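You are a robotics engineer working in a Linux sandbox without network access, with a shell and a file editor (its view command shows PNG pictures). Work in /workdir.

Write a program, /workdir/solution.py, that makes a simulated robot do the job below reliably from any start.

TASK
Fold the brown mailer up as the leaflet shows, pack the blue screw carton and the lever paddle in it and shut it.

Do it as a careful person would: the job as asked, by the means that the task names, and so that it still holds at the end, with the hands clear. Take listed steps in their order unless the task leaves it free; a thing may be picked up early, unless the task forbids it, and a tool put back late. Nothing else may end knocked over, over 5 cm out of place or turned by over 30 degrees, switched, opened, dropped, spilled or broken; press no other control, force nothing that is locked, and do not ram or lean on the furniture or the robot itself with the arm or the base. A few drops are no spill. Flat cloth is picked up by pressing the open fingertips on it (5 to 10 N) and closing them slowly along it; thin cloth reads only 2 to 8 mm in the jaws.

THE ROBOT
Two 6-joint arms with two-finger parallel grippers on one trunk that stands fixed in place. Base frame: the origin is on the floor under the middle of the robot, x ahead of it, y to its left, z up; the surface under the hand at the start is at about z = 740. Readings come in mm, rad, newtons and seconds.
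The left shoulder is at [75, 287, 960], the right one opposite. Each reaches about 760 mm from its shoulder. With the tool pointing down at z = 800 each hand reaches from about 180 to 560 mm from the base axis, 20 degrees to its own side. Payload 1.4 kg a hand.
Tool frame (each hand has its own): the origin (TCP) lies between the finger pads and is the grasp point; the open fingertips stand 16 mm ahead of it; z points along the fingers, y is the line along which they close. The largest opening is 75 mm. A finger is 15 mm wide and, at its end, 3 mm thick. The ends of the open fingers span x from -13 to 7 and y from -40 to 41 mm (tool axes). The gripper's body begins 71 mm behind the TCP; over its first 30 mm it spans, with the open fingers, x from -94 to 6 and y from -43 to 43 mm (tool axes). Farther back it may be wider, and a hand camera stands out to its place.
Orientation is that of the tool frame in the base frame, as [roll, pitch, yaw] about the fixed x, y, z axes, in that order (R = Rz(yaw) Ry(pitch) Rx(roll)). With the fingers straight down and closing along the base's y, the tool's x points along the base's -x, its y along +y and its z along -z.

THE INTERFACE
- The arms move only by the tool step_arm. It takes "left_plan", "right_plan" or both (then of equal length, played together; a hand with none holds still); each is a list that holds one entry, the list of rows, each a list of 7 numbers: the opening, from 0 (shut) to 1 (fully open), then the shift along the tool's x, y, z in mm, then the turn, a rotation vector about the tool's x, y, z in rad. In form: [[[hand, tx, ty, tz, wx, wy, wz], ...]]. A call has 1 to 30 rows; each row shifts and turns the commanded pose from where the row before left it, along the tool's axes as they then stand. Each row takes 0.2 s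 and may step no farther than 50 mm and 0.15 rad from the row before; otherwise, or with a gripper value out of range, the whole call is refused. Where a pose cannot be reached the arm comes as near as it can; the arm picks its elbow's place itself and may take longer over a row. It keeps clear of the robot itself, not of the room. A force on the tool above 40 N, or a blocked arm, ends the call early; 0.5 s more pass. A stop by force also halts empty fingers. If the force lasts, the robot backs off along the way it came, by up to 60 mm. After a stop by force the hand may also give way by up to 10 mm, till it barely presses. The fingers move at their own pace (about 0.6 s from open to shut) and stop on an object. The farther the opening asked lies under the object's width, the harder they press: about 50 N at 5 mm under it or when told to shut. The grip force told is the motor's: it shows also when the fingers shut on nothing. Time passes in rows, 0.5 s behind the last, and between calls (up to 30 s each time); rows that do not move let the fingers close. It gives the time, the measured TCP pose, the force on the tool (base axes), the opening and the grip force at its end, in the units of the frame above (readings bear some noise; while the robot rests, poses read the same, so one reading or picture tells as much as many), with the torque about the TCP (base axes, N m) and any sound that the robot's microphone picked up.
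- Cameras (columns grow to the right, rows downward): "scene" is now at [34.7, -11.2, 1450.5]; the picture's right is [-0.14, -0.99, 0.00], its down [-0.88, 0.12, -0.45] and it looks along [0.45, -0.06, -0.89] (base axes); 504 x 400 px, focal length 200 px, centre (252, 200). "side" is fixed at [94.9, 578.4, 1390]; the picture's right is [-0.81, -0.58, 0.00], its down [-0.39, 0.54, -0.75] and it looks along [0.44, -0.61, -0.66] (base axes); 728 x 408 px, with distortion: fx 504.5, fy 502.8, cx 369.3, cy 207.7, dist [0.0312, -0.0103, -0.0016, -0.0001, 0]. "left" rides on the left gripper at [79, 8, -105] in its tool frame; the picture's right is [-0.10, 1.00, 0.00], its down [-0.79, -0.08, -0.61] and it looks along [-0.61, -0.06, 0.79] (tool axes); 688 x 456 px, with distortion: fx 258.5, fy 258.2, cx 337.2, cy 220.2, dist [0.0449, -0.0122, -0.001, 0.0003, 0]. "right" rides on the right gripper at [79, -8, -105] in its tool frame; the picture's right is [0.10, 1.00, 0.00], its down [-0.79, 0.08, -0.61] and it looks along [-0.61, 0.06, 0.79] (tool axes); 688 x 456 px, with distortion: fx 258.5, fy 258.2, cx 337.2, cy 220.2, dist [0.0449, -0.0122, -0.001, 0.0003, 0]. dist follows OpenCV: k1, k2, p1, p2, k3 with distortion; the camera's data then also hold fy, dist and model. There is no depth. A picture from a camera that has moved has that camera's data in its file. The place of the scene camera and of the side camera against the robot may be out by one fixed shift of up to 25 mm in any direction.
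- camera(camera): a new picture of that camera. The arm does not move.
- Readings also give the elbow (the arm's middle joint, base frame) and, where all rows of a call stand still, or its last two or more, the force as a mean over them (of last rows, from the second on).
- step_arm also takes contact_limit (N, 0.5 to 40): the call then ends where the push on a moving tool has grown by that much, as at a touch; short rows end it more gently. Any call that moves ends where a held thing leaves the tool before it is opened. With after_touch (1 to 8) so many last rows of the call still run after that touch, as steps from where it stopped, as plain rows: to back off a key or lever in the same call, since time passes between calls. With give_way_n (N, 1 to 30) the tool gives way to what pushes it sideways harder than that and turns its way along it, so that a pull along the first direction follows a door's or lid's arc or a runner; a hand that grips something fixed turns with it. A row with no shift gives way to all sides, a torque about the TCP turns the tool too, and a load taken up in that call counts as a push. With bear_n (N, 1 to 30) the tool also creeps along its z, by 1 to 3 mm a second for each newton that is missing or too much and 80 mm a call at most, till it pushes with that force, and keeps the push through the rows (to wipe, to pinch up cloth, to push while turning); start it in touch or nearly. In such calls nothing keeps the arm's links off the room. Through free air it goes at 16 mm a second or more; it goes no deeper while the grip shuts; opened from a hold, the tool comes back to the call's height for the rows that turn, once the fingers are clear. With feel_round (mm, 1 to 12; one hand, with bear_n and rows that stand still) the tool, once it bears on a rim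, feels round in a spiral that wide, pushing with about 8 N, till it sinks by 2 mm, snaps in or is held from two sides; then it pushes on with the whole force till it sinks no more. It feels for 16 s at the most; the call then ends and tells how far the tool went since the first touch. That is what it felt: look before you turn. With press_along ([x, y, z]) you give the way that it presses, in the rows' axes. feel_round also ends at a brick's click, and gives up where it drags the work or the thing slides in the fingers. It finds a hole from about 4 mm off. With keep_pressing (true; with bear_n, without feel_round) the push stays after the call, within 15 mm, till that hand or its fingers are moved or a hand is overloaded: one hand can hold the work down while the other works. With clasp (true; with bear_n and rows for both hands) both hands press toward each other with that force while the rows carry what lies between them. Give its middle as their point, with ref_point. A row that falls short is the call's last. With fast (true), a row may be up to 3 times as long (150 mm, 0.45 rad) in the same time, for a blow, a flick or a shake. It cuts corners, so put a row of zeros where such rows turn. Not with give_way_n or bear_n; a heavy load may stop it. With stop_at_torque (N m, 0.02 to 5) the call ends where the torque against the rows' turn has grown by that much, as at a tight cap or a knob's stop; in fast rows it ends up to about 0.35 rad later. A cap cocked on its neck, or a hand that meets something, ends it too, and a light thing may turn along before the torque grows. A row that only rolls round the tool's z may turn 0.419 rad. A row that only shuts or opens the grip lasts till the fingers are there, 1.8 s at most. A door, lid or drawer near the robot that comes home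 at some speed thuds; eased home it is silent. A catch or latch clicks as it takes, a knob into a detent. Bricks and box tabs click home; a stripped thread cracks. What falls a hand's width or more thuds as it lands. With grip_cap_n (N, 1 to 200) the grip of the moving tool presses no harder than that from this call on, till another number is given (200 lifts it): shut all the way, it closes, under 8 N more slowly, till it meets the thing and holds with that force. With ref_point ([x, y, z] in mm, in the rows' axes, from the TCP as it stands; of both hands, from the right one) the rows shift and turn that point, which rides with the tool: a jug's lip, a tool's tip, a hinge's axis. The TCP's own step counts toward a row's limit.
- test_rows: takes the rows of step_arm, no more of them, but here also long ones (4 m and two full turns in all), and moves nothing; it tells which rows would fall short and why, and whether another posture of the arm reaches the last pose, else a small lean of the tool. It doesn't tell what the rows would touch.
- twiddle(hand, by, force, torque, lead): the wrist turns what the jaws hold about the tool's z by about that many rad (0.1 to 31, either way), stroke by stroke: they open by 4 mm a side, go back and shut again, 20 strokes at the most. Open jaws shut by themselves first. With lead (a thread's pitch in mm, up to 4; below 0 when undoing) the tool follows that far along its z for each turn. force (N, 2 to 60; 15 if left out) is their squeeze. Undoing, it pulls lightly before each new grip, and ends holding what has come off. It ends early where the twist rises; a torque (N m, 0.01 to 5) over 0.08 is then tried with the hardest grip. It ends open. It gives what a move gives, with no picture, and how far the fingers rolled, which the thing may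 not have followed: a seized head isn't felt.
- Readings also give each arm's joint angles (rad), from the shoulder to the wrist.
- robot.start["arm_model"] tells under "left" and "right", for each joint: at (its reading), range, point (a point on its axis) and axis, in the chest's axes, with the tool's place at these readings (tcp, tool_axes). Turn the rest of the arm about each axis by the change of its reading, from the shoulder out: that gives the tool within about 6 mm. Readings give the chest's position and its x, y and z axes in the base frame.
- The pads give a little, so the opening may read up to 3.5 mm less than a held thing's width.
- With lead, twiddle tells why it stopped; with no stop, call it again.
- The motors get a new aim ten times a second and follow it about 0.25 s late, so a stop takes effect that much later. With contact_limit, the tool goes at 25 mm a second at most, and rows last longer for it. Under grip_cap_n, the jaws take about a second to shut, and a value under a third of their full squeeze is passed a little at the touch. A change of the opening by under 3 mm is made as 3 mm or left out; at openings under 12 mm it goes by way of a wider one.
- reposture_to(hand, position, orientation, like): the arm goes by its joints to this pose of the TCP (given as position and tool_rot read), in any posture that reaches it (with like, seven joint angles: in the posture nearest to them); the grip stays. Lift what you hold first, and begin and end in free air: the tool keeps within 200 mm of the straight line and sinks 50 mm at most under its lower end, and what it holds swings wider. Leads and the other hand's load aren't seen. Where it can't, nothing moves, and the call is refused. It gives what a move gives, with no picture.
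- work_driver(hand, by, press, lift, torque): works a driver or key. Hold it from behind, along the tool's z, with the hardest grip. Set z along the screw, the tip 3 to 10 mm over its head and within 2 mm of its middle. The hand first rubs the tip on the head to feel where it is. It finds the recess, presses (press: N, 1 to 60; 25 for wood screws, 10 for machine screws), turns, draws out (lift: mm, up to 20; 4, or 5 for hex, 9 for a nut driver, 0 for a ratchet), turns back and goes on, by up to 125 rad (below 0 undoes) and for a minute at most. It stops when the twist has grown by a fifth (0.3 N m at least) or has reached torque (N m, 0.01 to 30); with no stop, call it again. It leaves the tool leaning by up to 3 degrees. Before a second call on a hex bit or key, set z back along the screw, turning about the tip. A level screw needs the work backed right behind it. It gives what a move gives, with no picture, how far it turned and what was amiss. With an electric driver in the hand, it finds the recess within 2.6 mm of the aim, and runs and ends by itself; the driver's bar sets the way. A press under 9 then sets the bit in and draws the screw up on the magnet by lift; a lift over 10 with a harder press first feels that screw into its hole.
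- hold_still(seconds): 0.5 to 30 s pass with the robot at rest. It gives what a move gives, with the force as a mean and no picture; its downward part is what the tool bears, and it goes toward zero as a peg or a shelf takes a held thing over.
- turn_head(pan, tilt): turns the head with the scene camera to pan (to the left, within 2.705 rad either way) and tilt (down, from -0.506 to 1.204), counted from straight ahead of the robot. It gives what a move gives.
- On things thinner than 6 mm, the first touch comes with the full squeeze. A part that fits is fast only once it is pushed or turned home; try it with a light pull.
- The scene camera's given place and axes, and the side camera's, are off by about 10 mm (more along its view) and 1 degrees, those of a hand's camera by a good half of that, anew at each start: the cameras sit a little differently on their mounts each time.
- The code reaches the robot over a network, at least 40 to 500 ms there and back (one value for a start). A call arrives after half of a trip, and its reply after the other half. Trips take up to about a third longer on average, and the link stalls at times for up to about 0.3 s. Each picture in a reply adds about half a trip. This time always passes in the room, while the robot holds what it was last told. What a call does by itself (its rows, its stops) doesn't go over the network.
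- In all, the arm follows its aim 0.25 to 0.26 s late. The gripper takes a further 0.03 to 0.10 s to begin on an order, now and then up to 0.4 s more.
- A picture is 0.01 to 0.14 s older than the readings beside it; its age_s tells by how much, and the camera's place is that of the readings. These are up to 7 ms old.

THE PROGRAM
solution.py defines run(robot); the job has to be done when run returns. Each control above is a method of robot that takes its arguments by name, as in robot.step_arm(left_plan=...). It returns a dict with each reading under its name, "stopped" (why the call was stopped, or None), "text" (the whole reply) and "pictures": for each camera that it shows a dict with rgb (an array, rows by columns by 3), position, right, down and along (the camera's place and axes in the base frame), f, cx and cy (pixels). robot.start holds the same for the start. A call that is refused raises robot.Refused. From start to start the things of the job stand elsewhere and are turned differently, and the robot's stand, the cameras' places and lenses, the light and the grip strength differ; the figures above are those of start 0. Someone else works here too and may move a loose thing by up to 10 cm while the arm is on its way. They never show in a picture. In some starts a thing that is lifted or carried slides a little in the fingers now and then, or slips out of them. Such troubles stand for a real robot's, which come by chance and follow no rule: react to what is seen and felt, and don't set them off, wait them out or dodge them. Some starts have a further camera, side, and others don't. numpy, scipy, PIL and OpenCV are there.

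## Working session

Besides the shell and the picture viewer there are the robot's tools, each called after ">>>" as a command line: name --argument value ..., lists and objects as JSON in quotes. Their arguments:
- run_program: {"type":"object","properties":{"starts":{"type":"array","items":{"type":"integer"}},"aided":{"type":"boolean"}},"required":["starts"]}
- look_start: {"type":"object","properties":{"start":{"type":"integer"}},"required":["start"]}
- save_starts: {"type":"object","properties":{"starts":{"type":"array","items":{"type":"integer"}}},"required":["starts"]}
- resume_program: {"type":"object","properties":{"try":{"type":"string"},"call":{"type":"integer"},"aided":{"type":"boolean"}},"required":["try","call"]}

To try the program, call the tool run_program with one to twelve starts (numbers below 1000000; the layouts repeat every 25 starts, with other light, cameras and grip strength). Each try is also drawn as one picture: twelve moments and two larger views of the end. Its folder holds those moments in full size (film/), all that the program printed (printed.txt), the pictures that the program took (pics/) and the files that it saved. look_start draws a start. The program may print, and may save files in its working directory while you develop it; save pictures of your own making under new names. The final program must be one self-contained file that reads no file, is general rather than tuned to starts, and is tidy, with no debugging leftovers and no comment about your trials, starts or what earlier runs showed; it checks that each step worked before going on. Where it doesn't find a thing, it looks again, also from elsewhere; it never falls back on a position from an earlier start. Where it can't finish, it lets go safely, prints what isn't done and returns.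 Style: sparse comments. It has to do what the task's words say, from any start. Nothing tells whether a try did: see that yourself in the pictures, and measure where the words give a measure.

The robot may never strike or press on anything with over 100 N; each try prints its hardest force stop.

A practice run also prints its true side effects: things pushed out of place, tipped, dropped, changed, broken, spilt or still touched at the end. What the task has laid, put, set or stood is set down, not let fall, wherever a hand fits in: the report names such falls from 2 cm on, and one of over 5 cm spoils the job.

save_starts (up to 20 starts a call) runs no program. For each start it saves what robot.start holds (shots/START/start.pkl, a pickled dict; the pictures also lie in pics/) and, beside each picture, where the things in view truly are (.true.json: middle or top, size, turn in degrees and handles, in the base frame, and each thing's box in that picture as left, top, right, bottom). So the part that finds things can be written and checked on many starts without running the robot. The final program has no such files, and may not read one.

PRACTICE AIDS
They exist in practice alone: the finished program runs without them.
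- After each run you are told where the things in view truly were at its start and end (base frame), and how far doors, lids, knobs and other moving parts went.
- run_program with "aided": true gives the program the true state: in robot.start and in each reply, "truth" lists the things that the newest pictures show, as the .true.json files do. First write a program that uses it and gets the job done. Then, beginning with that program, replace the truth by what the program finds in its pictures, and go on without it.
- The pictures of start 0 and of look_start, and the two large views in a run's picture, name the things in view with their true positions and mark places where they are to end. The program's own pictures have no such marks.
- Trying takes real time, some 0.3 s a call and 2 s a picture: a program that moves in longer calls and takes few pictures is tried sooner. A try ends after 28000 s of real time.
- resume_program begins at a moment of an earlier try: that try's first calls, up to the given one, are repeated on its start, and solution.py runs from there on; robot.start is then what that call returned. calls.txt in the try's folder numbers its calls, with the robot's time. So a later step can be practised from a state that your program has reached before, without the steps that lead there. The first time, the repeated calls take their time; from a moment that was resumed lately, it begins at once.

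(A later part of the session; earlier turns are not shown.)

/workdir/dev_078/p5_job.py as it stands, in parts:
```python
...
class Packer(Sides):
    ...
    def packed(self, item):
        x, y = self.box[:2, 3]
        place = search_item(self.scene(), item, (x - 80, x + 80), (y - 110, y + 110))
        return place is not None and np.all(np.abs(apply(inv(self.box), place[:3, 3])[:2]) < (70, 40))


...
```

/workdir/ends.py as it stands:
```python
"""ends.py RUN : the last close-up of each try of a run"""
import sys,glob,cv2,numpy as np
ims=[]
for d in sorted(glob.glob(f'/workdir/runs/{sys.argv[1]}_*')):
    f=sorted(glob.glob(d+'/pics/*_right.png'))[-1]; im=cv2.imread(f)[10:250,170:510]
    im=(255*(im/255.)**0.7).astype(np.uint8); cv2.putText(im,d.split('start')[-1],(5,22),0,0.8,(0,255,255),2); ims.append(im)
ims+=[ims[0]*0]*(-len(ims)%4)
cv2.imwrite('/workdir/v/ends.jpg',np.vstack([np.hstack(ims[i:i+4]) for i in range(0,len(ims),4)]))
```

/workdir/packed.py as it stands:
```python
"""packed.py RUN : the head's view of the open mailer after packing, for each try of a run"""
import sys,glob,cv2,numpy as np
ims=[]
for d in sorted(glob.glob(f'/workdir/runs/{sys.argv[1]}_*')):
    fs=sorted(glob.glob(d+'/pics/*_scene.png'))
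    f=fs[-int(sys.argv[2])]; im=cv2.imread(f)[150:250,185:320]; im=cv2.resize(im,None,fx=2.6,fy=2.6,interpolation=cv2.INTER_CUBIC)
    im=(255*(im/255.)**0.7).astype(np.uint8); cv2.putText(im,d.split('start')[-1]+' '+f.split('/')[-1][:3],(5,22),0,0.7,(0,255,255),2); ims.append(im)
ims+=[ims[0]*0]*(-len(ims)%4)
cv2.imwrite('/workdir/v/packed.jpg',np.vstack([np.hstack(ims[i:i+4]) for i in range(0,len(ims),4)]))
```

View /workdir/v/ends.jpg

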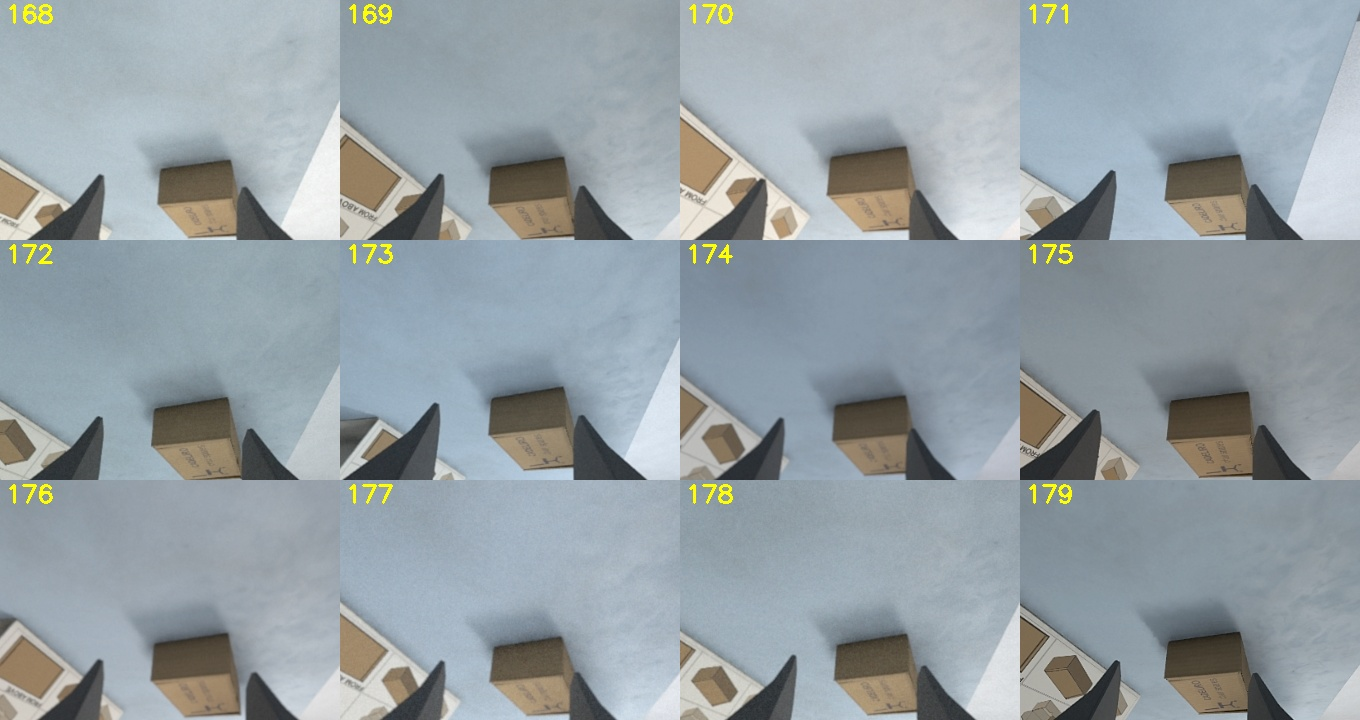

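View /workdir/v/packed.jpg

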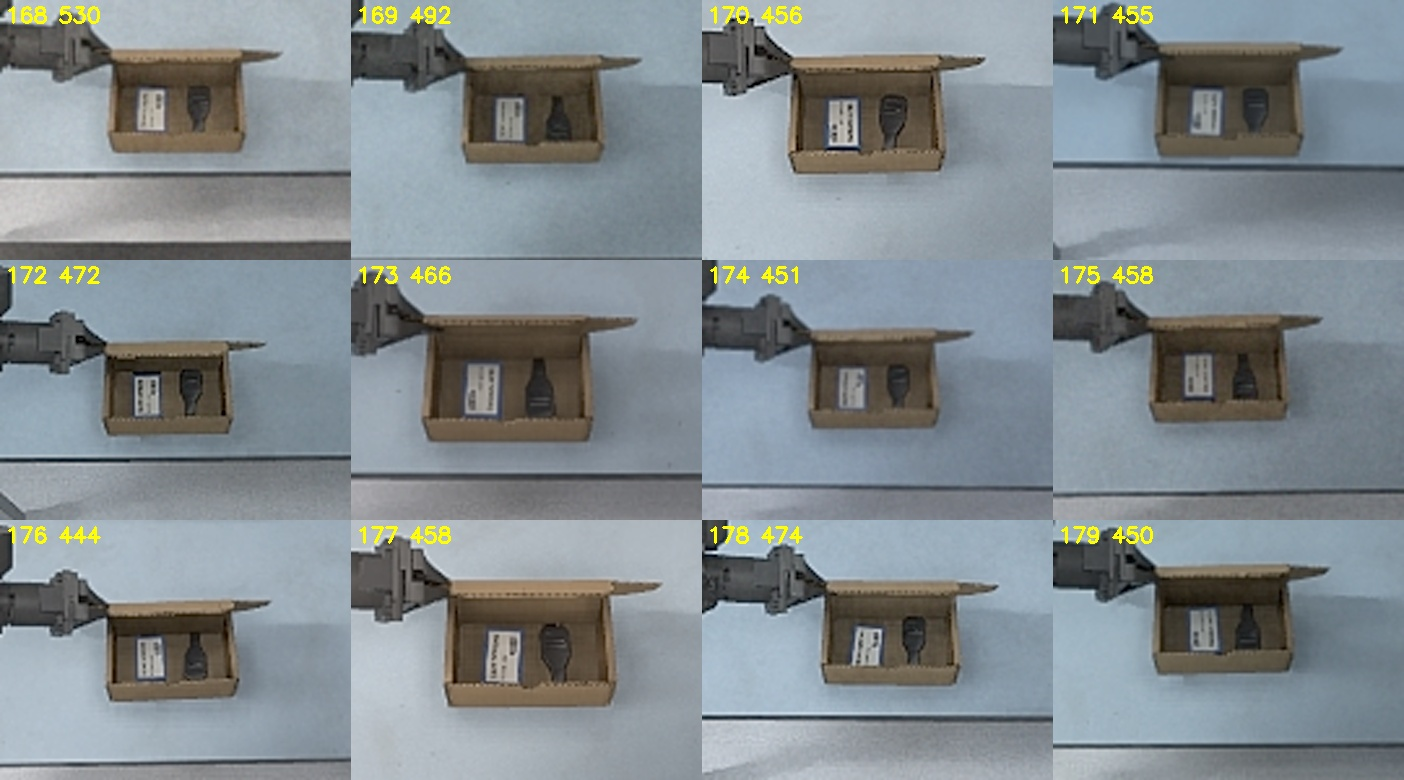

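>>> run_program --starts '[180,181,182,183,184,185,186,187,188,189,190,191]'

```text
start 180: the program ran to its end; ended at 891 s after 510 calls; force stops 0; side effects: none; picture: runs/142_start180/film.png
truly, at the start (base frame, mm): brown mailer middle [333.0, 52.0, 741.0], turned -64.0 degrees; blue screw carton middle [319.0, 394.0, 750.0], turned 158.0 degrees; brown mailer inside top [336.0, 54.0, 743.0], turned -64.0 degrees; lever paddle middle [400.0, -252.0, 748.0], turned 44.0 degrees; brown mailer left outer wall middle [277.0, 165.0, 741.0], turned to -0.0 degrees (shut 90.0, open 0.0); brown mailer left wall top middle [261.0, 197.0, 741.0], turned to 0.0 degrees (shut 90.0, open 0.0); brown mailer left back ear middle [361.0, 194.0, 741.0], turned to 0.0 degrees (shut 90.0, open 0.0); brown mailer right front ear middle [305.0, -90.0, 741.0], turned to -0.0 degrees (shut 90.0, open 0.0); brown mailer front wall middle [253.0, 13.0, 741.0], turned to 0.0 degrees (shut 90.0, open 0.0); brown mailer left inner wall middle [246.0, 229.0, 741.0], turned to 0.0 degrees (shut 90.0, open 0.0); brown mailer left front ear middle [203.0, 116.0, 741.0], turned to -0.0 degrees (shut 90.0, open 0.0); brown mailer right outer wall middle [388.0, -61.0, 741.0], turned to -0.0 degrees (shut 90.0, open 0.0); brown mailer back wall middle [413.0, 91.0, 741.0], turned to -0.0 degrees (shut 90.0, open 0.0); brown mailer right wall top middle [404.0, -93.0, 741.0], turned to 0.0 degrees (shut 90.0, open 0.0); brown mailer left lid wing middle [444.0, 225.0, 741.0], turned to 0.0 degrees (shut 90.0, open 0.0); brown mailer right inner wall middle [419.0, -125.0, 741.0], turned to 0.0 degrees (shut 90.0, open 0.0)
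truly, at the end (base frame, mm): brown mailer middle [495.0, -19.0, 741.0], turned -84.0 degrees; blue screw carton middle [492.0, 12.0, 753.0], turned -175.0 degrees; brown mailer inside top [499.0, -18.0, 743.0], turned -84.0 degrees; lever paddle middle [494.0, -57.0, 751.0], turned 2.0 degrees; brown mailer right front ear middle [472.0, -111.0, 773.0], turned to 89.5 degrees (shut 90.0, open 0.0); brown mailer right wall top middle [504.0, -108.0, 807.0], turned to 88.8 degrees (shut 90.0, open 0.0)
truly, parts that move: brown mailer left outer wall turns from 90 (shut) to 0 (open) degrees: -0 at the start, -0.4 to 90.5 on the way, 89.6 at the end; brown mailer left wall top turns from 90 (shut) to 0 (open) degrees: 0 at the start, -0.3 to 99.2 on the way, 89.2 at the end; brown mailer left back ear turns from 90 (shut) to 0 (open) degrees: 0 at the start, -27.2 to 168.8 on the way, 89.5 at the end; brown mailer right front ear turns from 90 (shut) to 0 (open) degrees: -0 at the start, -61.7 to 155.2 on the way, 89.5 at the end; brown mailer front wall turns from 90 (shut) to 0 (open) degrees: 0 at the start, 0 to 158 on the way, 89.3 at the end; brown mailer left inner wall turns from 90 (shut) to 0 (open) degrees: 0 at the start, -0.3 to 99.1 on the way, 90.1 at the end; brown mailer left front ear turns from 90 (shut) to 0 (open) degrees: -0 at the start, -68.1 to 153.2 on the way, 89.5 at the end; brown mailer right outer wall turns from 90 (shut) to 0 (open) degrees: -0 at the start, -0.1 to 90.4 on the way, 89.6 at the end
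The mailer is folded, packed and shut.

start 181: the program ran to its end; ended at 913 s after 486 calls; force stops 1, the hardest at 40 N; side effects: none; picture: runs/142_start181/film.png
truly, at the start (base frame, mm): brown mailer middle [440.0, 163.0, 741.0], turned 141.0 degrees; blue screw carton middle [615.0, 385.0, 750.0], turned 148.0 degrees; brown mailer inside top [437.0, 160.0, 743.0], turned 141.0 degrees; lever paddle middle [486.0, -238.0, 748.0], turned 71.0 degrees; brown mailer right inner wall middle [287.0, 288.0, 741.0], turned to -0.0 degrees (shut 90.0, open 0.0); brown mailer right wall top middle [315.0, 266.0, 741.0], turned to -0.0 degrees (shut 90.0, open 0.0); brown mailer right front ear middle [406.0, 304.0, 741.0], turned to -0.0 degrees (shut 90.0, open 0.0); brown mailer right outer wall middle [342.0, 243.0, 741.0], turned to -0.0 degrees (shut 90.0, open 0.0); brown mailer tuck flap middle [275.0, -38.0, 741.0], turned to -0.0 degrees (shut 90.0, open 0.0); brown mailer left lid wing middle [410.0, -41.0, 741.0], turned to 0.0 degrees (shut 90.0, open 0.0); brown mailer right back ear middle [295.0, 168.0, 741.0], turned to -0.0 degrees (shut 90.0, open 0.0)
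truly, at the end (base frame, mm): brown mailer middle [481.0, -14.0, 741.0], turned -86.0 degrees; blue screw carton middle [480.0, 15.0, 753.0], turned -176.0 degrees; brown mailer inside top [485.0, -14.0, 743.0], turned -86.0 degrees; lever paddle middle [492.0, -50.0, 751.0], turned 4.0 degrees; brown mailer right front ear middle [455.0, -106.0, 773.0], turned to 89.5 degrees (shut 90.0, open 0.0); brown mailer right wall top middle [487.0, -104.0, 807.0], turned to 87.5 degrees (shut 90.0, open 0.0); brown mailer right outer wall middle [487.0, -107.0, 774.0], turned to 89.6 degrees (shut 90.0, open 0.0)
truly, parts that move: brown mailer right inner wall turns from 90 (shut) to 0 (open) degrees: -0 at the start, -0.1 to 114.5 on the way, 91.9 at the end; brown mailer right wall top turns from 90 (shut) to 0 (open) degrees: -0 at the start, -0 to 89 on the way, 87.5 at the end; brown mailer right front ear turns from 90 (shut) to 0 (open) degrees: -0 at the start, -68.7 to 151.6 on the way, 89.5 at the end; brown mailer right outer wall turns from 90 (shut) to 0 (open) degrees: -0 at the start, -0.4 to 90.4 on the way, 89.6 at the end; brown mailer tuck flap turns from 90 (shut) to 0 (open) degrees: -0 at the start, -0 to 120.7 on the way, 88.1 at the end; brown mailer left lid wing turns from 90 (shut) to 0 (open) degrees: 0 at the start, -1.5 to 172 on the way, 103.2 at the end; brown mailer right back ear turns from 90 (shut) to 0 (open) degrees: -0 at the start, -32.5 to 169.8 on the way, 89.5 at the end; brown mailer front wall turns from 90 (shut) to 0 (open) degrees: 0 at the start, 0 to 158.2 on the way, 89.3 at the end
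The mailer is folded, packed and shut.

start 182: the program ran to its end; ended at 872 s after 470 calls; force stops 1, the hardest at 40 N; side effects: none; picture: runs/142_start182/film.png
truly, at the start (base frame, mm): brown mailer middle [423.0, -167.0, 741.0], turned -25.0 degrees; blue screw carton middle [339.0, 257.0, 750.0], turned 139.0 degrees; brown mailer inside top [425.0, -163.0, 743.0], turned -25.0 degrees; lever paddle middle [400.0, -535.0, 748.0], turned 35.0 degrees; brown mailer left lid wing middle [401.0, 38.0, 741.0], turned to 0.0 degrees (shut 90.0, open 0.0); brown mailer left front ear middle [282.0, -198.0, 741.0], turned to -0.0 degrees (shut 90.0, open 0.0); brown mailer front wall middle [386.0, -247.0, 741.0], turned to 0.0 degrees (shut 90.0, open 0.0); brown mailer tuck flap middle [532.0, 69.0, 741.0], turned to -0.0 degrees (shut 90.0, open 0.0)
truly, at the end (base frame, mm): brown mailer middle [475.0, -13.0, 741.0], turned -84.0 degrees; blue screw carton middle [472.0, 17.0, 753.0], turned -175.0 degrees; brown mailer inside top [479.0, -13.0, 743.0], turned -84.0 degrees; lever paddle middle [485.0, -46.0, 751.0], turned 1.0 degrees; brown mailer right front ear middle [452.0, -106.0, 773.0], turned to 89.5 degrees (shut 90.0, open 0.0); brown mailer right wall top middle [484.0, -103.0, 807.0], turned to 88.4 degrees (shut 90.0, open 0.0); brown mailer right outer wall middle [484.0, -106.0, 774.0], turned to 89.6 degrees (shut 90.0, open 0.0)
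truly, parts that move: brown mailer left lid wing turns from 90 (shut) to 0 (open) degrees: 0 at the start, -1 to 172 on the way, 103.2 at the end; brown mailer left front ear turns from 90 (shut) to 0 (open) degrees: -0 at the start, -67.9 to 154.3 on the way, 89.5 at the end; brown mailer front wall turns from 90 (shut) to 0 (open) degrees: 0 at the start, 0 to 158 on the way, 89.3 at the end; brown mailer tuck flap turns from 90 (shut) to 0 (open) degrees: -0 at the start, -0 to 122.1 on the way, 88.1 at the end; brown mailer right front ear turns from 90 (shut) to 0 (open) degrees: -0 at the start, -61.7 to 154.8 on the way, 89.5 at the end; brown mailer left outer wall turns from 90 (shut) to 0 (open) degrees: -0 at the start, -0.5 to 90.7 on the way, 89.6 at the end; brown mailer left wall top turns from 90 (shut) to 0 (open) degrees: -0 at the start, -0.2 to 87.8 on the way, 87.6 at the end; brown mailer right outer wall turns from 90 (shut) to 0 (open) degrees: -0 at the start, -0.1 to 90.4 on the way, 89.6 at the end
The mailer is folded, packed and shut.

start 183: the program ran to its end; ended at 871 s after 491 calls; force stops 0; side effects: none; picture: runs/142_start183/film.png
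truly, at the start (base frame, mm): brown mailer middle [426.0, -13.0, 741.0], turned -79.0 degrees; blue screw carton middle [332.0, 430.0, 750.0], turned -137.0 degrees; brown mailer inside top [430.0, -12.0, 743.0], turned -79.0 degrees; lever paddle middle [528.0, -310.0, 748.0], turned -148.0 degrees; brown mailer left inner wall middle [388.0, 180.0, 741.0], turned to 0.0 degrees (shut 90.0, open 0.0); brown mailer right front ear middle [361.0, -143.0, 741.0], turned to -0.0 degrees (shut 90.0, open 0.0); brown mailer left wall top middle [395.0, 146.0, 741.0], turned to 0.0 degrees (shut 90.0, open 0.0); brown mailer front wall middle [339.0, -30.0, 741.0], turned to 0.0 degrees (shut 90.0, open 0.0); brown mailer left outer wall middle [402.0, 111.0, 741.0], turned to -0.0 degrees (shut 90.0, open 0.0); brown mailer right outer wall middle [450.0, -137.0, 741.0], turned to -0.0 degrees (shut 90.0, open 0.0); brown mailer left front ear middle [318.0, 83.0, 741.0], turned to -0.0 degrees (shut 90.0, open 0.0); brown mailer left back ear middle [490.0, 116.0, 741.0], turned to 0.0 degrees (shut 90.0, open 0.0); brown mailer right wall top middle [456.0, -172.0, 741.0], turned to 0.0 degrees (shut 90.0, open 0.0); brown mailer right inner wall middle [463.0, -207.0, 741.0], turned to 0.0 degrees (shut 90.0, open 0.0); brown mailer left lid wing middle [579.0, 124.0, 741.0], turned to 0.0 degrees (shut 90.0, open 0.0); brown mailer right back ear middle [534.0, -109.0, 741.0], turned to 0.0 degrees (shut 90.0, open 0.0)
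truly, at the end (base frame, mm): brown mailer middle [491.0, -1.0, 741.0], turned -85.0 degrees; blue screw carton middle [484.0, 30.0, 753.0], turned -177.0 degrees; brown mailer inside top [495.0, -1.0, 743.0], turned -85.0 degrees; lever paddle middle [497.0, -39.0, 751.0], turned -176.0 degrees; brown mailer left wall top middle [483.0, 89.0, 807.0], turned to 85.9 degrees (shut 90.0, open 0.0); brown mailer right front ear middle [467.0, -94.0, 773.0], turned to 89.5 degrees (shut 90.0, open 0.0)
truly, parts that move: brown mailer left inner wall turns from 90 (shut) to 0 (open) degrees: 0 at the start, -0.9 to 106.4 on the way, 93.4 at the end; brown mailer right front ear turns from 90 (shut) to 0 (open) degrees: -0 at the start, -66 to 152.5 on the way, 89.5 at the end; brown mailer left wall top turns from 90 (shut) to 0 (open) degrees: 0 at the start, -0.2 to 99.2 on the way, 85.9 at the end; brown mailer front wall turns from 90 (shut) to 0 (open) degrees: 0 at the start, 0 to 159.2 on the way, 89.3 at the end; brown mailer left outer wall turns from 90 (shut) to 0 (open) degrees: -0 at the start, -0.5 to 90.5 on the way, 89.6 at the end; brown mailer right outer wall turns from 90 (shut) to 0 (open) degrees: -0 at the start, -0.1 to 90.4 on the way, 89.6 at the end; brown mailer left front ear turns from 90 (shut) to 0 (open) degrees: -0 at the start, -71.7 to 154.4 on the way, 89.5 at the end; brown mailer left back ear turns from 90 (shut) to 0 (open) degrees: 0 at the start, -27.9 to 167.2 on the way, 89.5 at the end
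The mailer is folded, packed and shut.

start 184: the program ran to its end; ended at 991 s after 544 calls; force stops 0; side effects: none; picture: runs/142_start184/film.png
truly, at the start (base frame, mm): brown mailer middle [405.0, -69.0, 741.0], turned 178.0 degrees; blue screw carton middle [424.0, 200.0, 750.0], turned -14.0 degrees; brown mailer inside top [405.0, -73.0, 743.0], turned 178.0 degrees; lever paddle middle [269.0, -423.0, 748.0], turned -164.0 degrees; brown mailer right front ear middle [293.0, 23.0, 741.0], turned to -0.0 degrees (shut 90.0, open 0.0); brown mailer front wall middle [408.0, 20.0, 741.0], turned to 0.0 degrees (shut 90.0, open 0.0); brown mailer right lid wing middle [293.0, -242.0, 741.0], turned to 0.0 degrees (shut 90.0, open 0.0); brown mailer right outer wall middle [279.0, -65.0, 741.0], turned to -0.0 degrees (shut 90.0, open 0.0); brown mailer lid middle [399.0, -245.0, 741.0], turned to -0.0 degrees (shut 90.0, open 0.0); brown mailer right back ear middle [287.0, -153.0, 741.0], turned to 0.0 degrees (shut 90.0, open 0.0); brown mailer right wall top middle [243.0, -63.0, 741.0], turned to -0.0 degrees (shut 90.0, open 0.0); brown mailer back wall middle [402.0, -158.0, 741.0], turned to -0.0 degrees (shut 90.0, open 0.0); brown mailer tuck flap middle [396.0, -329.0, 741.0], turned to -0.0 degrees (shut 90.0, open 0.0); brown mailer right inner wall middle [208.0, -62.0, 741.0], turned to -0.0 degrees (shut 90.0, open 0.0); brown mailer left front ear middle [523.0, 15.0, 741.0], turned to -0.0 degrees (shut 90.0, open 0.0); brown mailer left lid wing middle [505.0, -249.0, 741.0], turned to 0.0 degrees (shut 90.0, open 0.0)
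truly, at the end (base frame, mm): brown mailer middle [491.0, -14.0, 741.0], turned -86.0 degrees; blue screw carton middle [491.0, 18.0, 753.0], turned 4.0 degrees; brown mailer inside top [495.0, -13.0, 743.0], turned -86.0 degrees; lever paddle middle [501.0, -46.0, 751.0], turned -178.0 degrees; brown mailer right front ear middle [465.0, -106.0, 773.0], turned to 89.5 degrees (shut 90.0, open 0.0); brown mailer right wall top middle [497.0, -104.0, 807.0], turned to 88.4 degrees (shut 90.0, open 0.0); brown mailer right outer wall middle [497.0, -107.0, 774.0], turned to 89.6 degrees (shut 90.0, open 0.0)
truly, parts that move: brown mailer right front ear turns from 90 (shut) to 0 (open) degrees: -0 at the start, -68.6 to 152.4 on the way, 89.5 at the end; brown mailer front wall turns from 90 (shut) to 0 (open) degrees: 0 at the start, 0 to 158.2 on the way, 89.3 at the end; brown mailer right lid wing turns from 90 (shut) to 0 (open) degrees: 0 at the start, -1.6 to 172 on the way, 103.1 at the end; brown mailer right outer wall turns from 90 (shut) to 0 (open) degrees: -0 at the start, -0.1 to 90.4 on the way, 89.6 at the end; brown mailer lid turns from 90 (shut) to 0 (open) degrees: -0 at the start, -39.7 to 91.5 on the way, 91.5 at the end; brown mailer right back ear turns from 90 (shut) to 0 (open) degrees: 0 at the start, -26.8 to 166.7 on the way, 89.5 at the end; brown mailer right wall top turns from 90 (shut) to 0 (open) degrees: -0 at the start, -0.1 to 90.6 on the way, 88.4 at the end; brown mailer back wall turns from 90 (shut) to 0 (open) degrees: -0 at the start, -0 to 146.2 on the way, 90.9 at the end
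Trouble while trying to roll the left side: the side flap stays flat
The mailer is folded, packed and shut.

start 185: the program ran to its end; ended at 993 s after 512 calls; force stops 0; side effects: none; picture: runs/142_start185/film.png
truly, at the start (base frame, mm): brown mailer middle [544.0, -71.0, 741.0], turned 136.0 degrees; blue screw carton middle [516.0, 201.0, 750.0], turned 173.0 degrees; brown mailer inside top [541.0, -74.0, 743.0], turned 136.0 degrees; lever paddle middle [454.0, -538.0, 748.0], turned -157.0 degrees; brown mailer tuck flap middle [363.0, -258.0, 741.0], turned to -0.0 degrees (shut 90.0, open 0.0); brown mailer right inner wall middle [402.0, 66.0, 741.0], turned to 0.0 degrees (shut 90.0, open 0.0); brown mailer left lid wing middle [497.0, -272.0, 741.0], turned to 0.0 degrees (shut 90.0, open 0.0); brown mailer right wall top middle [428.0, 42.0, 741.0], turned to 0.0 degrees (shut 90.0, open 0.0)
truly, at the end (base frame, mm): brown mailer middle [484.0, -8.0, 741.0], turned -85.0 degrees; blue screw carton middle [476.0, 28.0, 753.0], turned -173.0 degrees; brown mailer inside top [488.0, -8.0, 743.0], turned -85.0 degrees; lever paddle middle [490.0, -47.0, 751.0], turned -176.0 degrees; brown mailer right front ear middle [460.0, -101.0, 773.0], turned to 89.5 degrees (shut 90.0, open 0.0); brown mailer right wall top middle [492.0, -98.0, 807.0], turned to 88.4 degrees (shut 90.0, open 0.0); brown mailer left wall top middle [476.0, 82.0, 807.0], turned to 89.6 degrees (shut 90.0, open 0.0)
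truly, parts that move: brown mailer tuck flap turns from 90 (shut) to 0 (open) degrees: -0 at the start, -0 to 126.7 on the way, 88.1 at the end; brown mailer right inner wall turns from 90 (shut) to 0 (open) degrees: 0 at the start, 0 to 113.5 on the way, 90.9 at the end; brown mailer left lid wing turns from 90 (shut) to 0 (open) degrees: 0 at the start, -0.8 to 172 on the way, 103.2 at the end; brown mailer right wall top turns from 90 (shut) to 0 (open) degrees: 0 at the start, -0.1 to 90.5 on the way, 88.4 at the end; brown mailer lid turns from 90 (shut) to 0 (open) degrees: -0 at the start, -43.5 to 91.5 on the way, 91.5 at the end; brown mailer right lid wing turns from 90 (shut) to 0 (open) degrees: 0 at the start, -0.2 to 172 on the way, 103.1 at the end; brown mailer left back ear turns from 90 (shut) to 0 (open) degrees: 0 at the start, -33.4 to 172 on the way, 89.5 at the end; brown mailer back wall turns from 90 (shut) to 0 (open) degrees: -0 at the start, -0 to 148.4 on the way, 90.9 at the end
The mailer is folded, packed and shut.

start 186: the program ran to its end; ended at 804 s after 466 calls; force stops 0; side effects: none; picture: runs/142_start186/film.png
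truly, at the start (base frame, mm): brown mailer middle [441.0, 52.0, 741.0], turned -54.0 degrees; blue screw carton middle [494.0, 451.0, 750.0], turned -24.0 degrees; brown mailer inside top [445.0, 55.0, 743.0], turned -54.0 degrees; lever paddle middle [436.0, -191.0, 748.0], turned -34.0 degrees; brown mailer front wall middle [370.0, 0.0, 741.0], turned to 0.0 degrees (shut 90.0, open 0.0); brown mailer left front ear middle [303.0, 93.0, 741.0], turned to -0.0 degrees (shut 90.0, open 0.0); brown mailer right front ear middle [439.0, -92.0, 741.0], turned to -0.0 degrees (shut 90.0, open 0.0); brown mailer left outer wall middle [367.0, 154.0, 741.0], turned to -0.0 degrees (shut 90.0, open 0.0); brown mailer right outer wall middle [516.0, -49.0, 741.0], turned to -0.0 degrees (shut 90.0, open 0.0); brown mailer left wall top middle [346.0, 183.0, 741.0], turned to -0.0 degrees (shut 90.0, open 0.0); brown mailer right wall top middle [537.0, -78.0, 741.0], turned to 0.0 degrees (shut 90.0, open 0.0); brown mailer left inner wall middle [325.0, 211.0, 741.0], turned to -0.0 degrees (shut 90.0, open 0.0); brown mailer right inner wall middle [558.0, -106.0, 741.0], turned to 0.0 degrees (shut 90.0, open 0.0); brown mailer back wall middle [513.0, 105.0, 741.0], turned to -0.0 degrees (shut 90.0, open 0.0); brown mailer left back ear middle [444.0, 197.0, 741.0], turned to 0.0 degrees (shut 90.0, open 0.0); brown mailer right back ear middle [580.0, 12.0, 741.0], turned to 0.0 degrees (shut 90.0, open 0.0)
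truly, at the end (base frame, mm): brown mailer middle [481.0, -9.0, 741.0], turned -85.0 degrees; blue screw carton middle [477.0, 23.0, 753.0], turned 6.0 degrees; brown mailer inside top [485.0, -8.0, 743.0], turned -85.0 degrees; lever paddle middle [487.0, -40.0, 751.0], turned -3.0 degrees; brown mailer right front ear middle [458.0, -101.0, 773.0], turned to 89.5 degrees (shut 90.0, open 0.0); brown mailer right wall top middle [489.0, -99.0, 807.0], turned to 85.1 degrees (shut 90.0, open 0.0); brown mailer right outer wall middle [490.0, -102.0, 774.0], turned to 89.6 degrees (shut 90.0, open 0.0)
truly, parts that move: brown mailer front wall turns from 90 (shut) to 0 (open) degrees: 0 at the start, 0 to 157.6 on the way, 89.3 at the end; brown mailer left front ear turns from 90 (shut) to 0 (open) degrees: -0 at the start, -66.8 to 154.6 on the way, 89.5 at the end; brown mailer right front ear turns from 90 (shut) to 0 (open) degrees: -0 at the start, -60.4 to 153.1 on the way, 89.5 at the end; brown mailer left outer wall turns from 90 (shut) to 0 (open) degrees: -0 at the start, -0.6 to 90.7 on the way, 89.6 at the end; brown mailer right outer wall turns from 90 (shut) to 0 (open) degrees: -0 at the start, -0.1 to 90.4 on the way, 89.6 at the end; brown mailer left wall top turns from 90 (shut) to 0 (open) degrees: -0 at the start, -0.2 to 87.9 on the way, 87.7 at the end; brown mailer right wall top turns from 90 (shut) to 0 (open) degrees: 0 at the start, -0.7 to 86.5 on the way, 85.1 at the end; brown mailer left inner wall turns from 90 (shut) to 0 (open) degrees: -0 at the start, -0.3 to 113.2 on the way, 91.6 at the end
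The mailer is folded, packed and shut.

start 187: the program ran to its end; ended at 1097 s after 509 calls; force stops 1, the hardest at 40 N; side effects: none; picture: runs/142_start187/film.png
truly, at the start (base frame, mm): brown mailer middle [435.0, 82.0, 741.0], turned -103.0 degrees; blue screw carton middle [395.0, 345.0, 750.0], turned -47.0 degrees; brown mailer inside top [439.0, 81.0, 743.0], turned -103.0 degrees; lever paddle middle [666.0, -159.0, 748.0], turned -92.0 degrees; brown mailer left front ear middle [376.0, 214.0, 741.0], turned to -0.0 degrees (shut 90.0, open 0.0); brown mailer front wall middle [348.0, 102.0, 741.0], turned to 0.0 degrees (shut 90.0, open 0.0); brown mailer left outer wall middle [464.0, 204.0, 741.0], turned to -0.0 degrees (shut 90.0, open 0.0); brown mailer left wall top middle [472.0, 239.0, 741.0], turned to 0.0 degrees (shut 90.0, open 0.0); brown mailer left inner wall middle [480.0, 274.0, 741.0], turned to 0.0 degrees (shut 90.0, open 0.0); brown mailer left back ear middle [547.0, 174.0, 741.0], turned to 0.0 degrees (shut 90.0, open 0.0); brown mailer right front ear middle [323.0, -10.0, 741.0], turned to -0.0 degrees (shut 90.0, open 0.0); brown mailer back wall middle [522.0, 61.0, 741.0], turned to -0.0 degrees (shut 90.0, open 0.0); brown mailer right outer wall middle [406.0, -41.0, 741.0], turned to -0.0 degrees (shut 90.0, open 0.0); brown mailer left lid wing middle [631.0, 144.0, 741.0], turned to 0.0 degrees (shut 90.0, open 0.0); brown mailer right wall top middle [398.0, -76.0, 741.0], turned to 0.0 degrees (shut 90.0, open 0.0); brown mailer right back ear middle [494.0, -50.0, 741.0], turned to 0.0 degrees (shut 90.0, open 0.0)
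truly, at the end (base frame, mm): brown mailer middle [483.0, -19.0, 741.0], turned -88.0 degrees; blue screw carton middle [481.0, 14.0, 753.0], turned 2.0 degrees; brown mailer inside top [487.0, -19.0, 743.0], turned -88.0 degrees; lever paddle middle [491.0, -53.0, 751.0], turned -177.0 degrees; brown mailer right front ear middle [455.0, -110.0, 773.0], turned to 89.5 degrees (shut 90.0, open 0.0); brown mailer right wall top middle [487.0, -109.0, 807.0], turned to 88.6 degrees (shut 90.0, open 0.0)
truly, parts that move: brown mailer left front ear turns from 90 (shut) to 0 (open) degrees: -0 at the start, -63.4 to 155.9 on the way, 89.5 at the end; brown mailer front wall turns from 90 (shut) to 0 (open) degrees: 0 at the start, 0 to 157.9 on the way, 89.3 at the end; brown mailer left outer wall turns from 90 (shut) to 0 (open) degrees: -0 at the start, -0.7 to 90.7 on the way, 89.6 at the end; brown mailer left wall top turns from 90 (shut) to 0 (open) degrees: 0 at the start, -4 to 83 on the way, 82.8 at the end; brown mailer left inner wall turns from 90 (shut) to 0 (open) degrees: 0 at the start, 0 to 115.5 on the way, 96.5 at the end; brown mailer left back ear turns from 90 (shut) to 0 (open) degrees: 0 at the start, -31.4 to 172 on the way, 89.5 at the end; brown mailer right front ear turns from 90 (shut) to 0 (open) degrees: -0 at the start, -67.2 to 154.3 on the way, 89.5 at the end; brown mailer back wall turns from 90 (shut) to 0 (open) degrees: -0 at the start, -0 to 147.9 on the way, 90.9 at the end
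The mailer is folded, packed and shut.

start 188: the program ran to its end; ended at 851 s after 487 calls; force stops 0; side effects: none; picture: runs/142_start188/film.png
truly, at the start (base frame, mm): brown mailer middle [447.0, -45.0, 741.0], turned -145.0 degrees; blue screw carton middle [396.0, 209.0, 750.0], turned 31.0 degrees; brown mailer inside top [449.0, -48.0, 743.0], turned -145.0 degrees; lever paddle middle [280.0, -260.0, 748.0], turned -26.0 degrees; brown mailer right back ear middle [403.0, -183.0, 741.0], turned to 0.0 degrees (shut 90.0, open 0.0); brown mailer right wall top middle [314.0, -139.0, 741.0], turned to 0.0 degrees (shut 90.0, open 0.0); brown mailer right outer wall middle [344.0, -118.0, 741.0], turned to -0.0 degrees (shut 90.0, open 0.0); brown mailer right inner wall middle [286.0, -159.0, 741.0], turned to 0.0 degrees (shut 90.0, open 0.0); brown mailer right lid wing middle [462.0, -251.0, 741.0], turned to 0.0 degrees (shut 90.0, open 0.0); brown mailer right front ear middle [302.0, -40.0, 741.0], turned to -0.0 degrees (shut 90.0, open 0.0); brown mailer back wall middle [498.0, -118.0, 741.0], turned to -0.0 degrees (shut 90.0, open 0.0); brown mailer lid middle [548.0, -189.0, 741.0], turned to 0.0 degrees (shut 90.0, open 0.0); brown mailer front wall middle [395.0, 27.0, 741.0], turned to 0.0 degrees (shut 90.0, open 0.0); brown mailer tuck flap middle [597.0, -258.0, 741.0], turned to -0.0 degrees (shut 90.0, open 0.0); brown mailer left back ear middle [591.0, -50.0, 741.0], turned to 0.0 degrees (shut 90.0, open 0.0); brown mailer left outer wall middle [549.0, 28.0, 741.0], turned to -0.0 degrees (shut 90.0, open 0.0)
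truly, at the end (base frame, mm): brown mailer middle [476.0, -17.0, 741.0], turned -86.0 degrees; blue screw carton middle [473.0, 12.0, 753.0], turned 3.0 degrees; brown mailer inside top [480.0, -17.0, 743.0], turned -86.0 degrees; lever paddle middle [484.0, -53.0, 751.0], turned 2.0 degrees; brown mailer right front ear middle [450.0, -109.0, 773.0], turned to 89.5 degrees (shut 90.0, open 0.0); brown mailer right wall top middle [482.0, -107.0, 807.0], turned to 88.9 degrees (shut 90.0, open 0.0)
truly, parts that move: brown mailer right back ear turns from 90 (shut) to 0 (open) degrees: 0 at the start, -32.2 to 165.5 on the way, 89.5 at the end; brown mailer right wall top turns from 90 (shut) to 0 (open) degrees: 0 at the start, 0 to 90.5 on the way, 88.9 at the end; brown mailer right outer wall turns from 90 (shut) to 0 (open) degrees: -0 at the start, -0.1 to 90.4 on the way, 89.6 at the end; brown mailer right inner wall turns from 90 (shut) to 0 (open) degrees: 0 at the start, 0 to 111.4 on the way, 90.5 at the end; brown mailer right lid wing turns from 90 (shut) to 0 (open) degrees: 0 at the start, -0.1 to 172 on the way, 103.1 at the end; brown mailer right front ear turns from 90 (shut) to 0 (open) degrees: -0 at the start, -69.3 to 153.9 on the way, 89.5 at the end; brown mailer back wall turns from 90 (shut) to 0 (open) degrees: -0 at the start, -0 to 148.1 on the way, 90.9 at the end; brown mailer lid turns from 90 (shut) to 0 (open) degrees: 0 at the start, -44.4 to 91.5 on the way, 91.5 at the end
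The mailer is folded, packed and shut.

start 189: the program ran to its end; ended at 910 s after 498 calls; force stops 1, the hardest at 40 N; side effects: none; picture: runs/142_start189/film.png
truly, at the start (base frame, mm): brown mailer middle [422.0, 19.0, 741.0], turned -109.0 degrees; blue screw carton middle [329.0, 334.0, 750.0], turned 147.0 degrees; brown mailer inside top [425.0, 18.0, 743.0], turned -109.0 degrees; lever paddle middle [480.0, -321.0, 748.0], turned 10.0 degrees; brown mailer left front ear middle [377.0, 157.0, 741.0], turned to -0.0 degrees (shut 90.0, open 0.0); brown mailer front wall middle [338.0, 49.0, 741.0], turned to 0.0 degrees (shut 90.0, open 0.0); brown mailer left outer wall middle [464.0, 138.0, 741.0], turned to -0.0 degrees (shut 90.0, open 0.0); brown mailer left wall top middle [476.0, 172.0, 741.0], turned to 0.0 degrees (shut 90.0, open 0.0); brown mailer left inner wall middle [487.0, 205.0, 741.0], turned to 0.0 degrees (shut 90.0, open 0.0); brown mailer right front ear middle [301.0, -60.0, 741.0], turned to -0.0 degrees (shut 90.0, open 0.0); brown mailer left back ear middle [543.0, 98.0, 741.0], turned to 0.0 degrees (shut 90.0, open 0.0); brown mailer back wall middle [506.0, -10.0, 741.0], turned to -0.0 degrees (shut 90.0, open 0.0); brown mailer right outer wall middle [380.0, -100.0, 741.0], turned to -0.0 degrees (shut 90.0, open 0.0); brown mailer right wall top middle [368.0, -133.0, 741.0], turned to 0.0 degrees (shut 90.0, open 0.0); brown mailer right inner wall middle [356.0, -167.0, 741.0], turned to 0.0 degrees (shut 90.0, open 0.0); brown mailer right back ear middle [466.0, -118.0, 741.0], turned to 0.0 degrees (shut 90.0, open 0.0)
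truly, at the end (base frame, mm): brown mailer middle [481.0, -18.0, 741.0], turned -86.0 degrees; blue screw carton middle [480.0, 15.0, 753.0], turned -178.0 degrees; brown mailer inside top [485.0, -18.0, 743.0], turned -86.0 degrees; lever paddle middle [488.0, -55.0, 751.0], turned 1.0 degrees; brown mailer right front ear middle [455.0, -110.0, 773.0], turned to 89.5 degrees (shut 90.0, open 0.0); brown mailer right wall top middle [487.0, -108.0, 807.0], turned to 88.2 degrees (shut 90.0, open 0.0); brown mailer right outer wall middle [487.0, -112.0, 774.0], turned to 89.6 degrees (shut 90.0, open 0.0)
truly, parts that move: brown mailer left front ear turns from 90 (shut) to 0 (open) degrees: -0 at the start, -62.4 to 155.2 on the way, 89.5 at the end; brown mailer front wall turns from 90 (shut) to 0 (open) degrees: 0 at the start, 0 to 158.2 on the way, 89.3 at the end; brown mailer left outer wall turns from 90 (shut) to 0 (open) degrees: -0 at the start, -0.1 to 90.7 on the way, 89.6 at the end; brown mailer left wall top turns from 90 (shut) to 0 (open) degrees: 0 at the start, -0.3 to 90.5 on the way, 89.8 at the end; brown mailer left inner wall turns from 90 (shut) to 0 (open) degrees: 0 at the start, -0.3 to 113.5 on the way, 89.6 at the end; brown mailer right front ear turns from 90 (shut) to 0 (open) degrees: -0 at the start, -68.7 to 153.4 on the way, 89.5 at the end; brown mailer left back ear turns from 90 (shut) to 0 (open) degrees: 0 at the start, -27.9 to 172 on the way, 89.5 at the end; brown mailer back wall turns from 90 (shut) to 0 (open) degrees: -0 at the start, -0 to 147.1 on the way, 90.9 at the end
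Trouble while trying to move the screw carton aside: the jaws missed the screw carton
The mailer is folded, packed and shut.

start 190: the program ran to its end; ended at 859 s after 506 calls; force stops 0; side effects: none; picture: runs/142_start190/film.png
truly, at the start (base frame, mm): brown mailer middle [395.0, 48.0, 741.0], turned -56.0 degrees; blue screw carton middle [311.0, 351.0, 750.0], turned -17.0 degrees; brown mailer inside top [398.0, 50.0, 743.0], turned -56.0 degrees; lever paddle middle [519.0, -405.0, 748.0], turned 100.0 degrees; brown mailer left front ear middle [257.0, 93.0, 741.0], turned to -0.0 degrees (shut 90.0, open 0.0); brown mailer left outer wall middle [323.0, 152.0, 741.0], turned to -0.0 degrees (shut 90.0, open 0.0); brown mailer left wall top middle [303.0, 182.0, 741.0], turned to 0.0 degrees (shut 90.0, open 0.0); brown mailer left inner wall middle [283.0, 211.0, 741.0], turned to 0.0 degrees (shut 90.0, open 0.0); brown mailer front wall middle [321.0, -2.0, 741.0], turned to 0.0 degrees (shut 90.0, open 0.0); brown mailer left back ear middle [402.0, 193.0, 741.0], turned to 0.0 degrees (shut 90.0, open 0.0); brown mailer back wall middle [468.0, 99.0, 741.0], turned to -0.0 degrees (shut 90.0, open 0.0); brown mailer right front ear middle [387.0, -96.0, 741.0], turned to -0.0 degrees (shut 90.0, open 0.0); brown mailer left lid wing middle [480.0, 235.0, 741.0], turned to 0.0 degrees (shut 90.0, open 0.0); brown mailer right outer wall middle [466.0, -56.0, 741.0], turned to -0.0 degrees (shut 90.0, open 0.0); brown mailer lid middle [540.0, 148.0, 741.0], turned to -0.0 degrees (shut 90.0, open 0.0); brown mailer right back ear middle [532.0, 3.0, 741.0], turned to 0.0 degrees (shut 90.0, open 0.0)
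truly, at the end (base frame, mm): brown mailer middle [467.0, -7.0, 741.0], turned -85.0 degrees; blue screw carton middle [467.0, 29.0, 753.0], turned 4.0 degrees; brown mailer inside top [471.0, -6.0, 743.0], turned -85.0 degrees; lever paddle middle [473.0, -42.0, 751.0], turned -178.0 degrees; brown mailer right front ear middle [443.0, -99.0, 773.0], turned to 89.5 degrees (shut 90.0, open 0.0); brown mailer right wall top middle [475.0, -97.0, 807.0], turned to 88.5 degrees (shut 90.0, open 0.0)
truly, parts that move: brown mailer left front ear turns from 90 (shut) to 0 (open) degrees: -0 at the start, -65.9 to 153.6 on the way, 89.5 at the end; brown mailer left outer wall turns from 90 (shut) to 0 (open) degrees: -0 at the start, -0.4 to 90.5 on the way, 89.6 at the end; brown mailer left wall top turns from 90 (shut) to 0 (open) degrees: 0 at the start, -0.2 to 99.1 on the way, 89.7 at the end; brown mailer left inner wall turns from 90 (shut) to 0 (open) degrees: 0 at the start, -0.3 to 107.6 on the way, 89.6 at the end; brown mailer front wall turns from 90 (shut) to 0 (open) degrees: 0 at the start, 0 to 157.3 on the way, 89.3 at the end; brown mailer left back ear turns from 90 (shut) to 0 (open) degrees: 0 at the start, -31.1 to 172 on the way, 89.5 at the end; brown mailer back wall turns from 90 (shut) to 0 (open) degrees: -0 at the start, -0 to 147.9 on the way, 90.9 at the end; brown mailer right front ear turns from 90 (shut) to 0 (open) degrees: -0 at the start, -59.5 to 152.8 on the way, 89.5 at the end
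The mailer is folded, packed and shut.

start 191: the program ran to its end; ended at 934 s after 517 calls; force stops 1, the hardest at 40 N; side effects: none; picture: runs/142_start191/film.png
truly, at the start (base frame, mm): brown mailer middle [402.0, -59.0, 741.0], turned -64.0 degrees; blue screw carton middle [438.0, 294.0, 750.0], turned 100.0 degrees; brown mailer inside top [406.0, -57.0, 743.0], turned -64.0 degrees; lever paddle middle [338.0, -378.0, 748.0], turned 148.0 degrees; brown mailer left inner wall middle [315.0, 118.0, 741.0], turned to 0.0 degrees (shut 90.0, open 0.0); brown mailer left wall top middle [330.0, 86.0, 741.0], turned to 0.0 degrees (shut 90.0, open 0.0); brown mailer right front ear middle [375.0, -201.0, 741.0], turned to -0.0 degrees (shut 90.0, open 0.0); brown mailer left outer wall middle [346.0, 54.0, 741.0], turned to -0.0 degrees (shut 90.0, open 0.0); brown mailer left back ear middle [430.0, 83.0, 741.0], turned to 0.0 degrees (shut 90.0, open 0.0); brown mailer left front ear middle [273.0, 5.0, 741.0], turned to -0.0 degrees (shut 90.0, open 0.0); brown mailer front wall middle [323.0, -98.0, 741.0], turned to 0.0 degrees (shut 90.0, open 0.0); brown mailer right outer wall middle [458.0, -172.0, 741.0], turned to -0.0 degrees (shut 90.0, open 0.0); brown mailer right wall top middle [474.0, -204.0, 741.0], turned to 0.0 degrees (shut 90.0, open 0.0); brown mailer right inner wall middle [490.0, -235.0, 741.0], turned to 0.0 degrees (shut 90.0, open 0.0); brown mailer left lid wing middle [513.0, 115.0, 741.0], turned to 0.0 degrees (shut 90.0, open 0.0); brown mailer back wall middle [482.0, -19.0, 741.0], turned to -0.0 degrees (shut 90.0, open 0.0)
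truly, at the end (base frame, mm): brown mailer middle [477.0, -21.0, 741.0], turned -87.0 degrees; blue screw carton middle [472.0, 12.0, 753.0], turned -177.0 degrees; brown mailer inside top [481.0, -21.0, 743.0], turned -87.0 degrees; lever paddle middle [485.0, -56.0, 751.0], turned -176.0 degrees; brown mailer right wall top middle [481.0, -111.0, 807.0], turned to 88.8 degrees (shut 90.0, open 0.0); brown mailer right outer wall middle [482.0, -114.0, 774.0], turned to 89.6 degrees (shut 90.0, open 0.0); brown mailer right inner wall middle [481.0, -107.0, 775.0], turned to 90.6 degrees (shut 90.0, open 0.0)
truly, parts that move: brown mailer left inner wall turns from 90 (shut) to 0 (open) degrees: 0 at the start, -0.1 to 113.5 on the way, 96 at the end; brown mailer left wall top turns from 90 (shut) to 0 (open) degrees: 0 at the start, -0.2 to 83.5 on the way, 83.3 at the end; brown mailer right front ear turns from 90 (shut) to 0 (open) degrees: -0 at the start, -60.6 to 157.9 on the way, 89.5 at the end; brown mailer left outer wall turns from 90 (shut) to 0 (open) degrees: -0 at the start, -0.8 to 90.7 on the way, 89.6 at the end; brown mailer left back ear turns from 90 (shut) to 0 (open) degrees: 0 at the start, -28 to 171.6 on the way, 89.5 at the end; brown mailer left front ear turns from 90 (shut) to 0 (open) degrees: -0 at the start, -67.2 to 152 on the way, 89.5 at the end; brown mailer front wall turns from 90 (shut) to 0 (open) degrees: 0 at the start, -0.2 to 157.7 on the way, 89.3 at the end; brown mailer right outer wall turns from 90 (shut) to 0 (open) degrees: -0 at the start, -0.1 to 90.4 on the way, 89.6 at the end
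Trouble while trying to turn the mailer sideways: the jaws missed the front wall
The mailer is folded, packed and shut.
```

```bash
cd /workdir && python ends.py 142 && python packed.py 142 16; python - <<'E'
import cv2,numpy as np
a=cv2.imread('v/ends.jpg'); b=cv2.imread('v/packed.jpg')
w=1200
a=cv2.resize(a,(w,int(a.shape[0]*w/a.shape[1])),interpolation=cv2.INTER_AREA); b=cv2.resize(b,(w,int(b.shape[0]*w/b.shape[1])),interpolation=cv2.INTER_AREA)
cv2.imwrite('v/both.jpg',np.vstack([a,b]))
E
```

```text
(no output)
```

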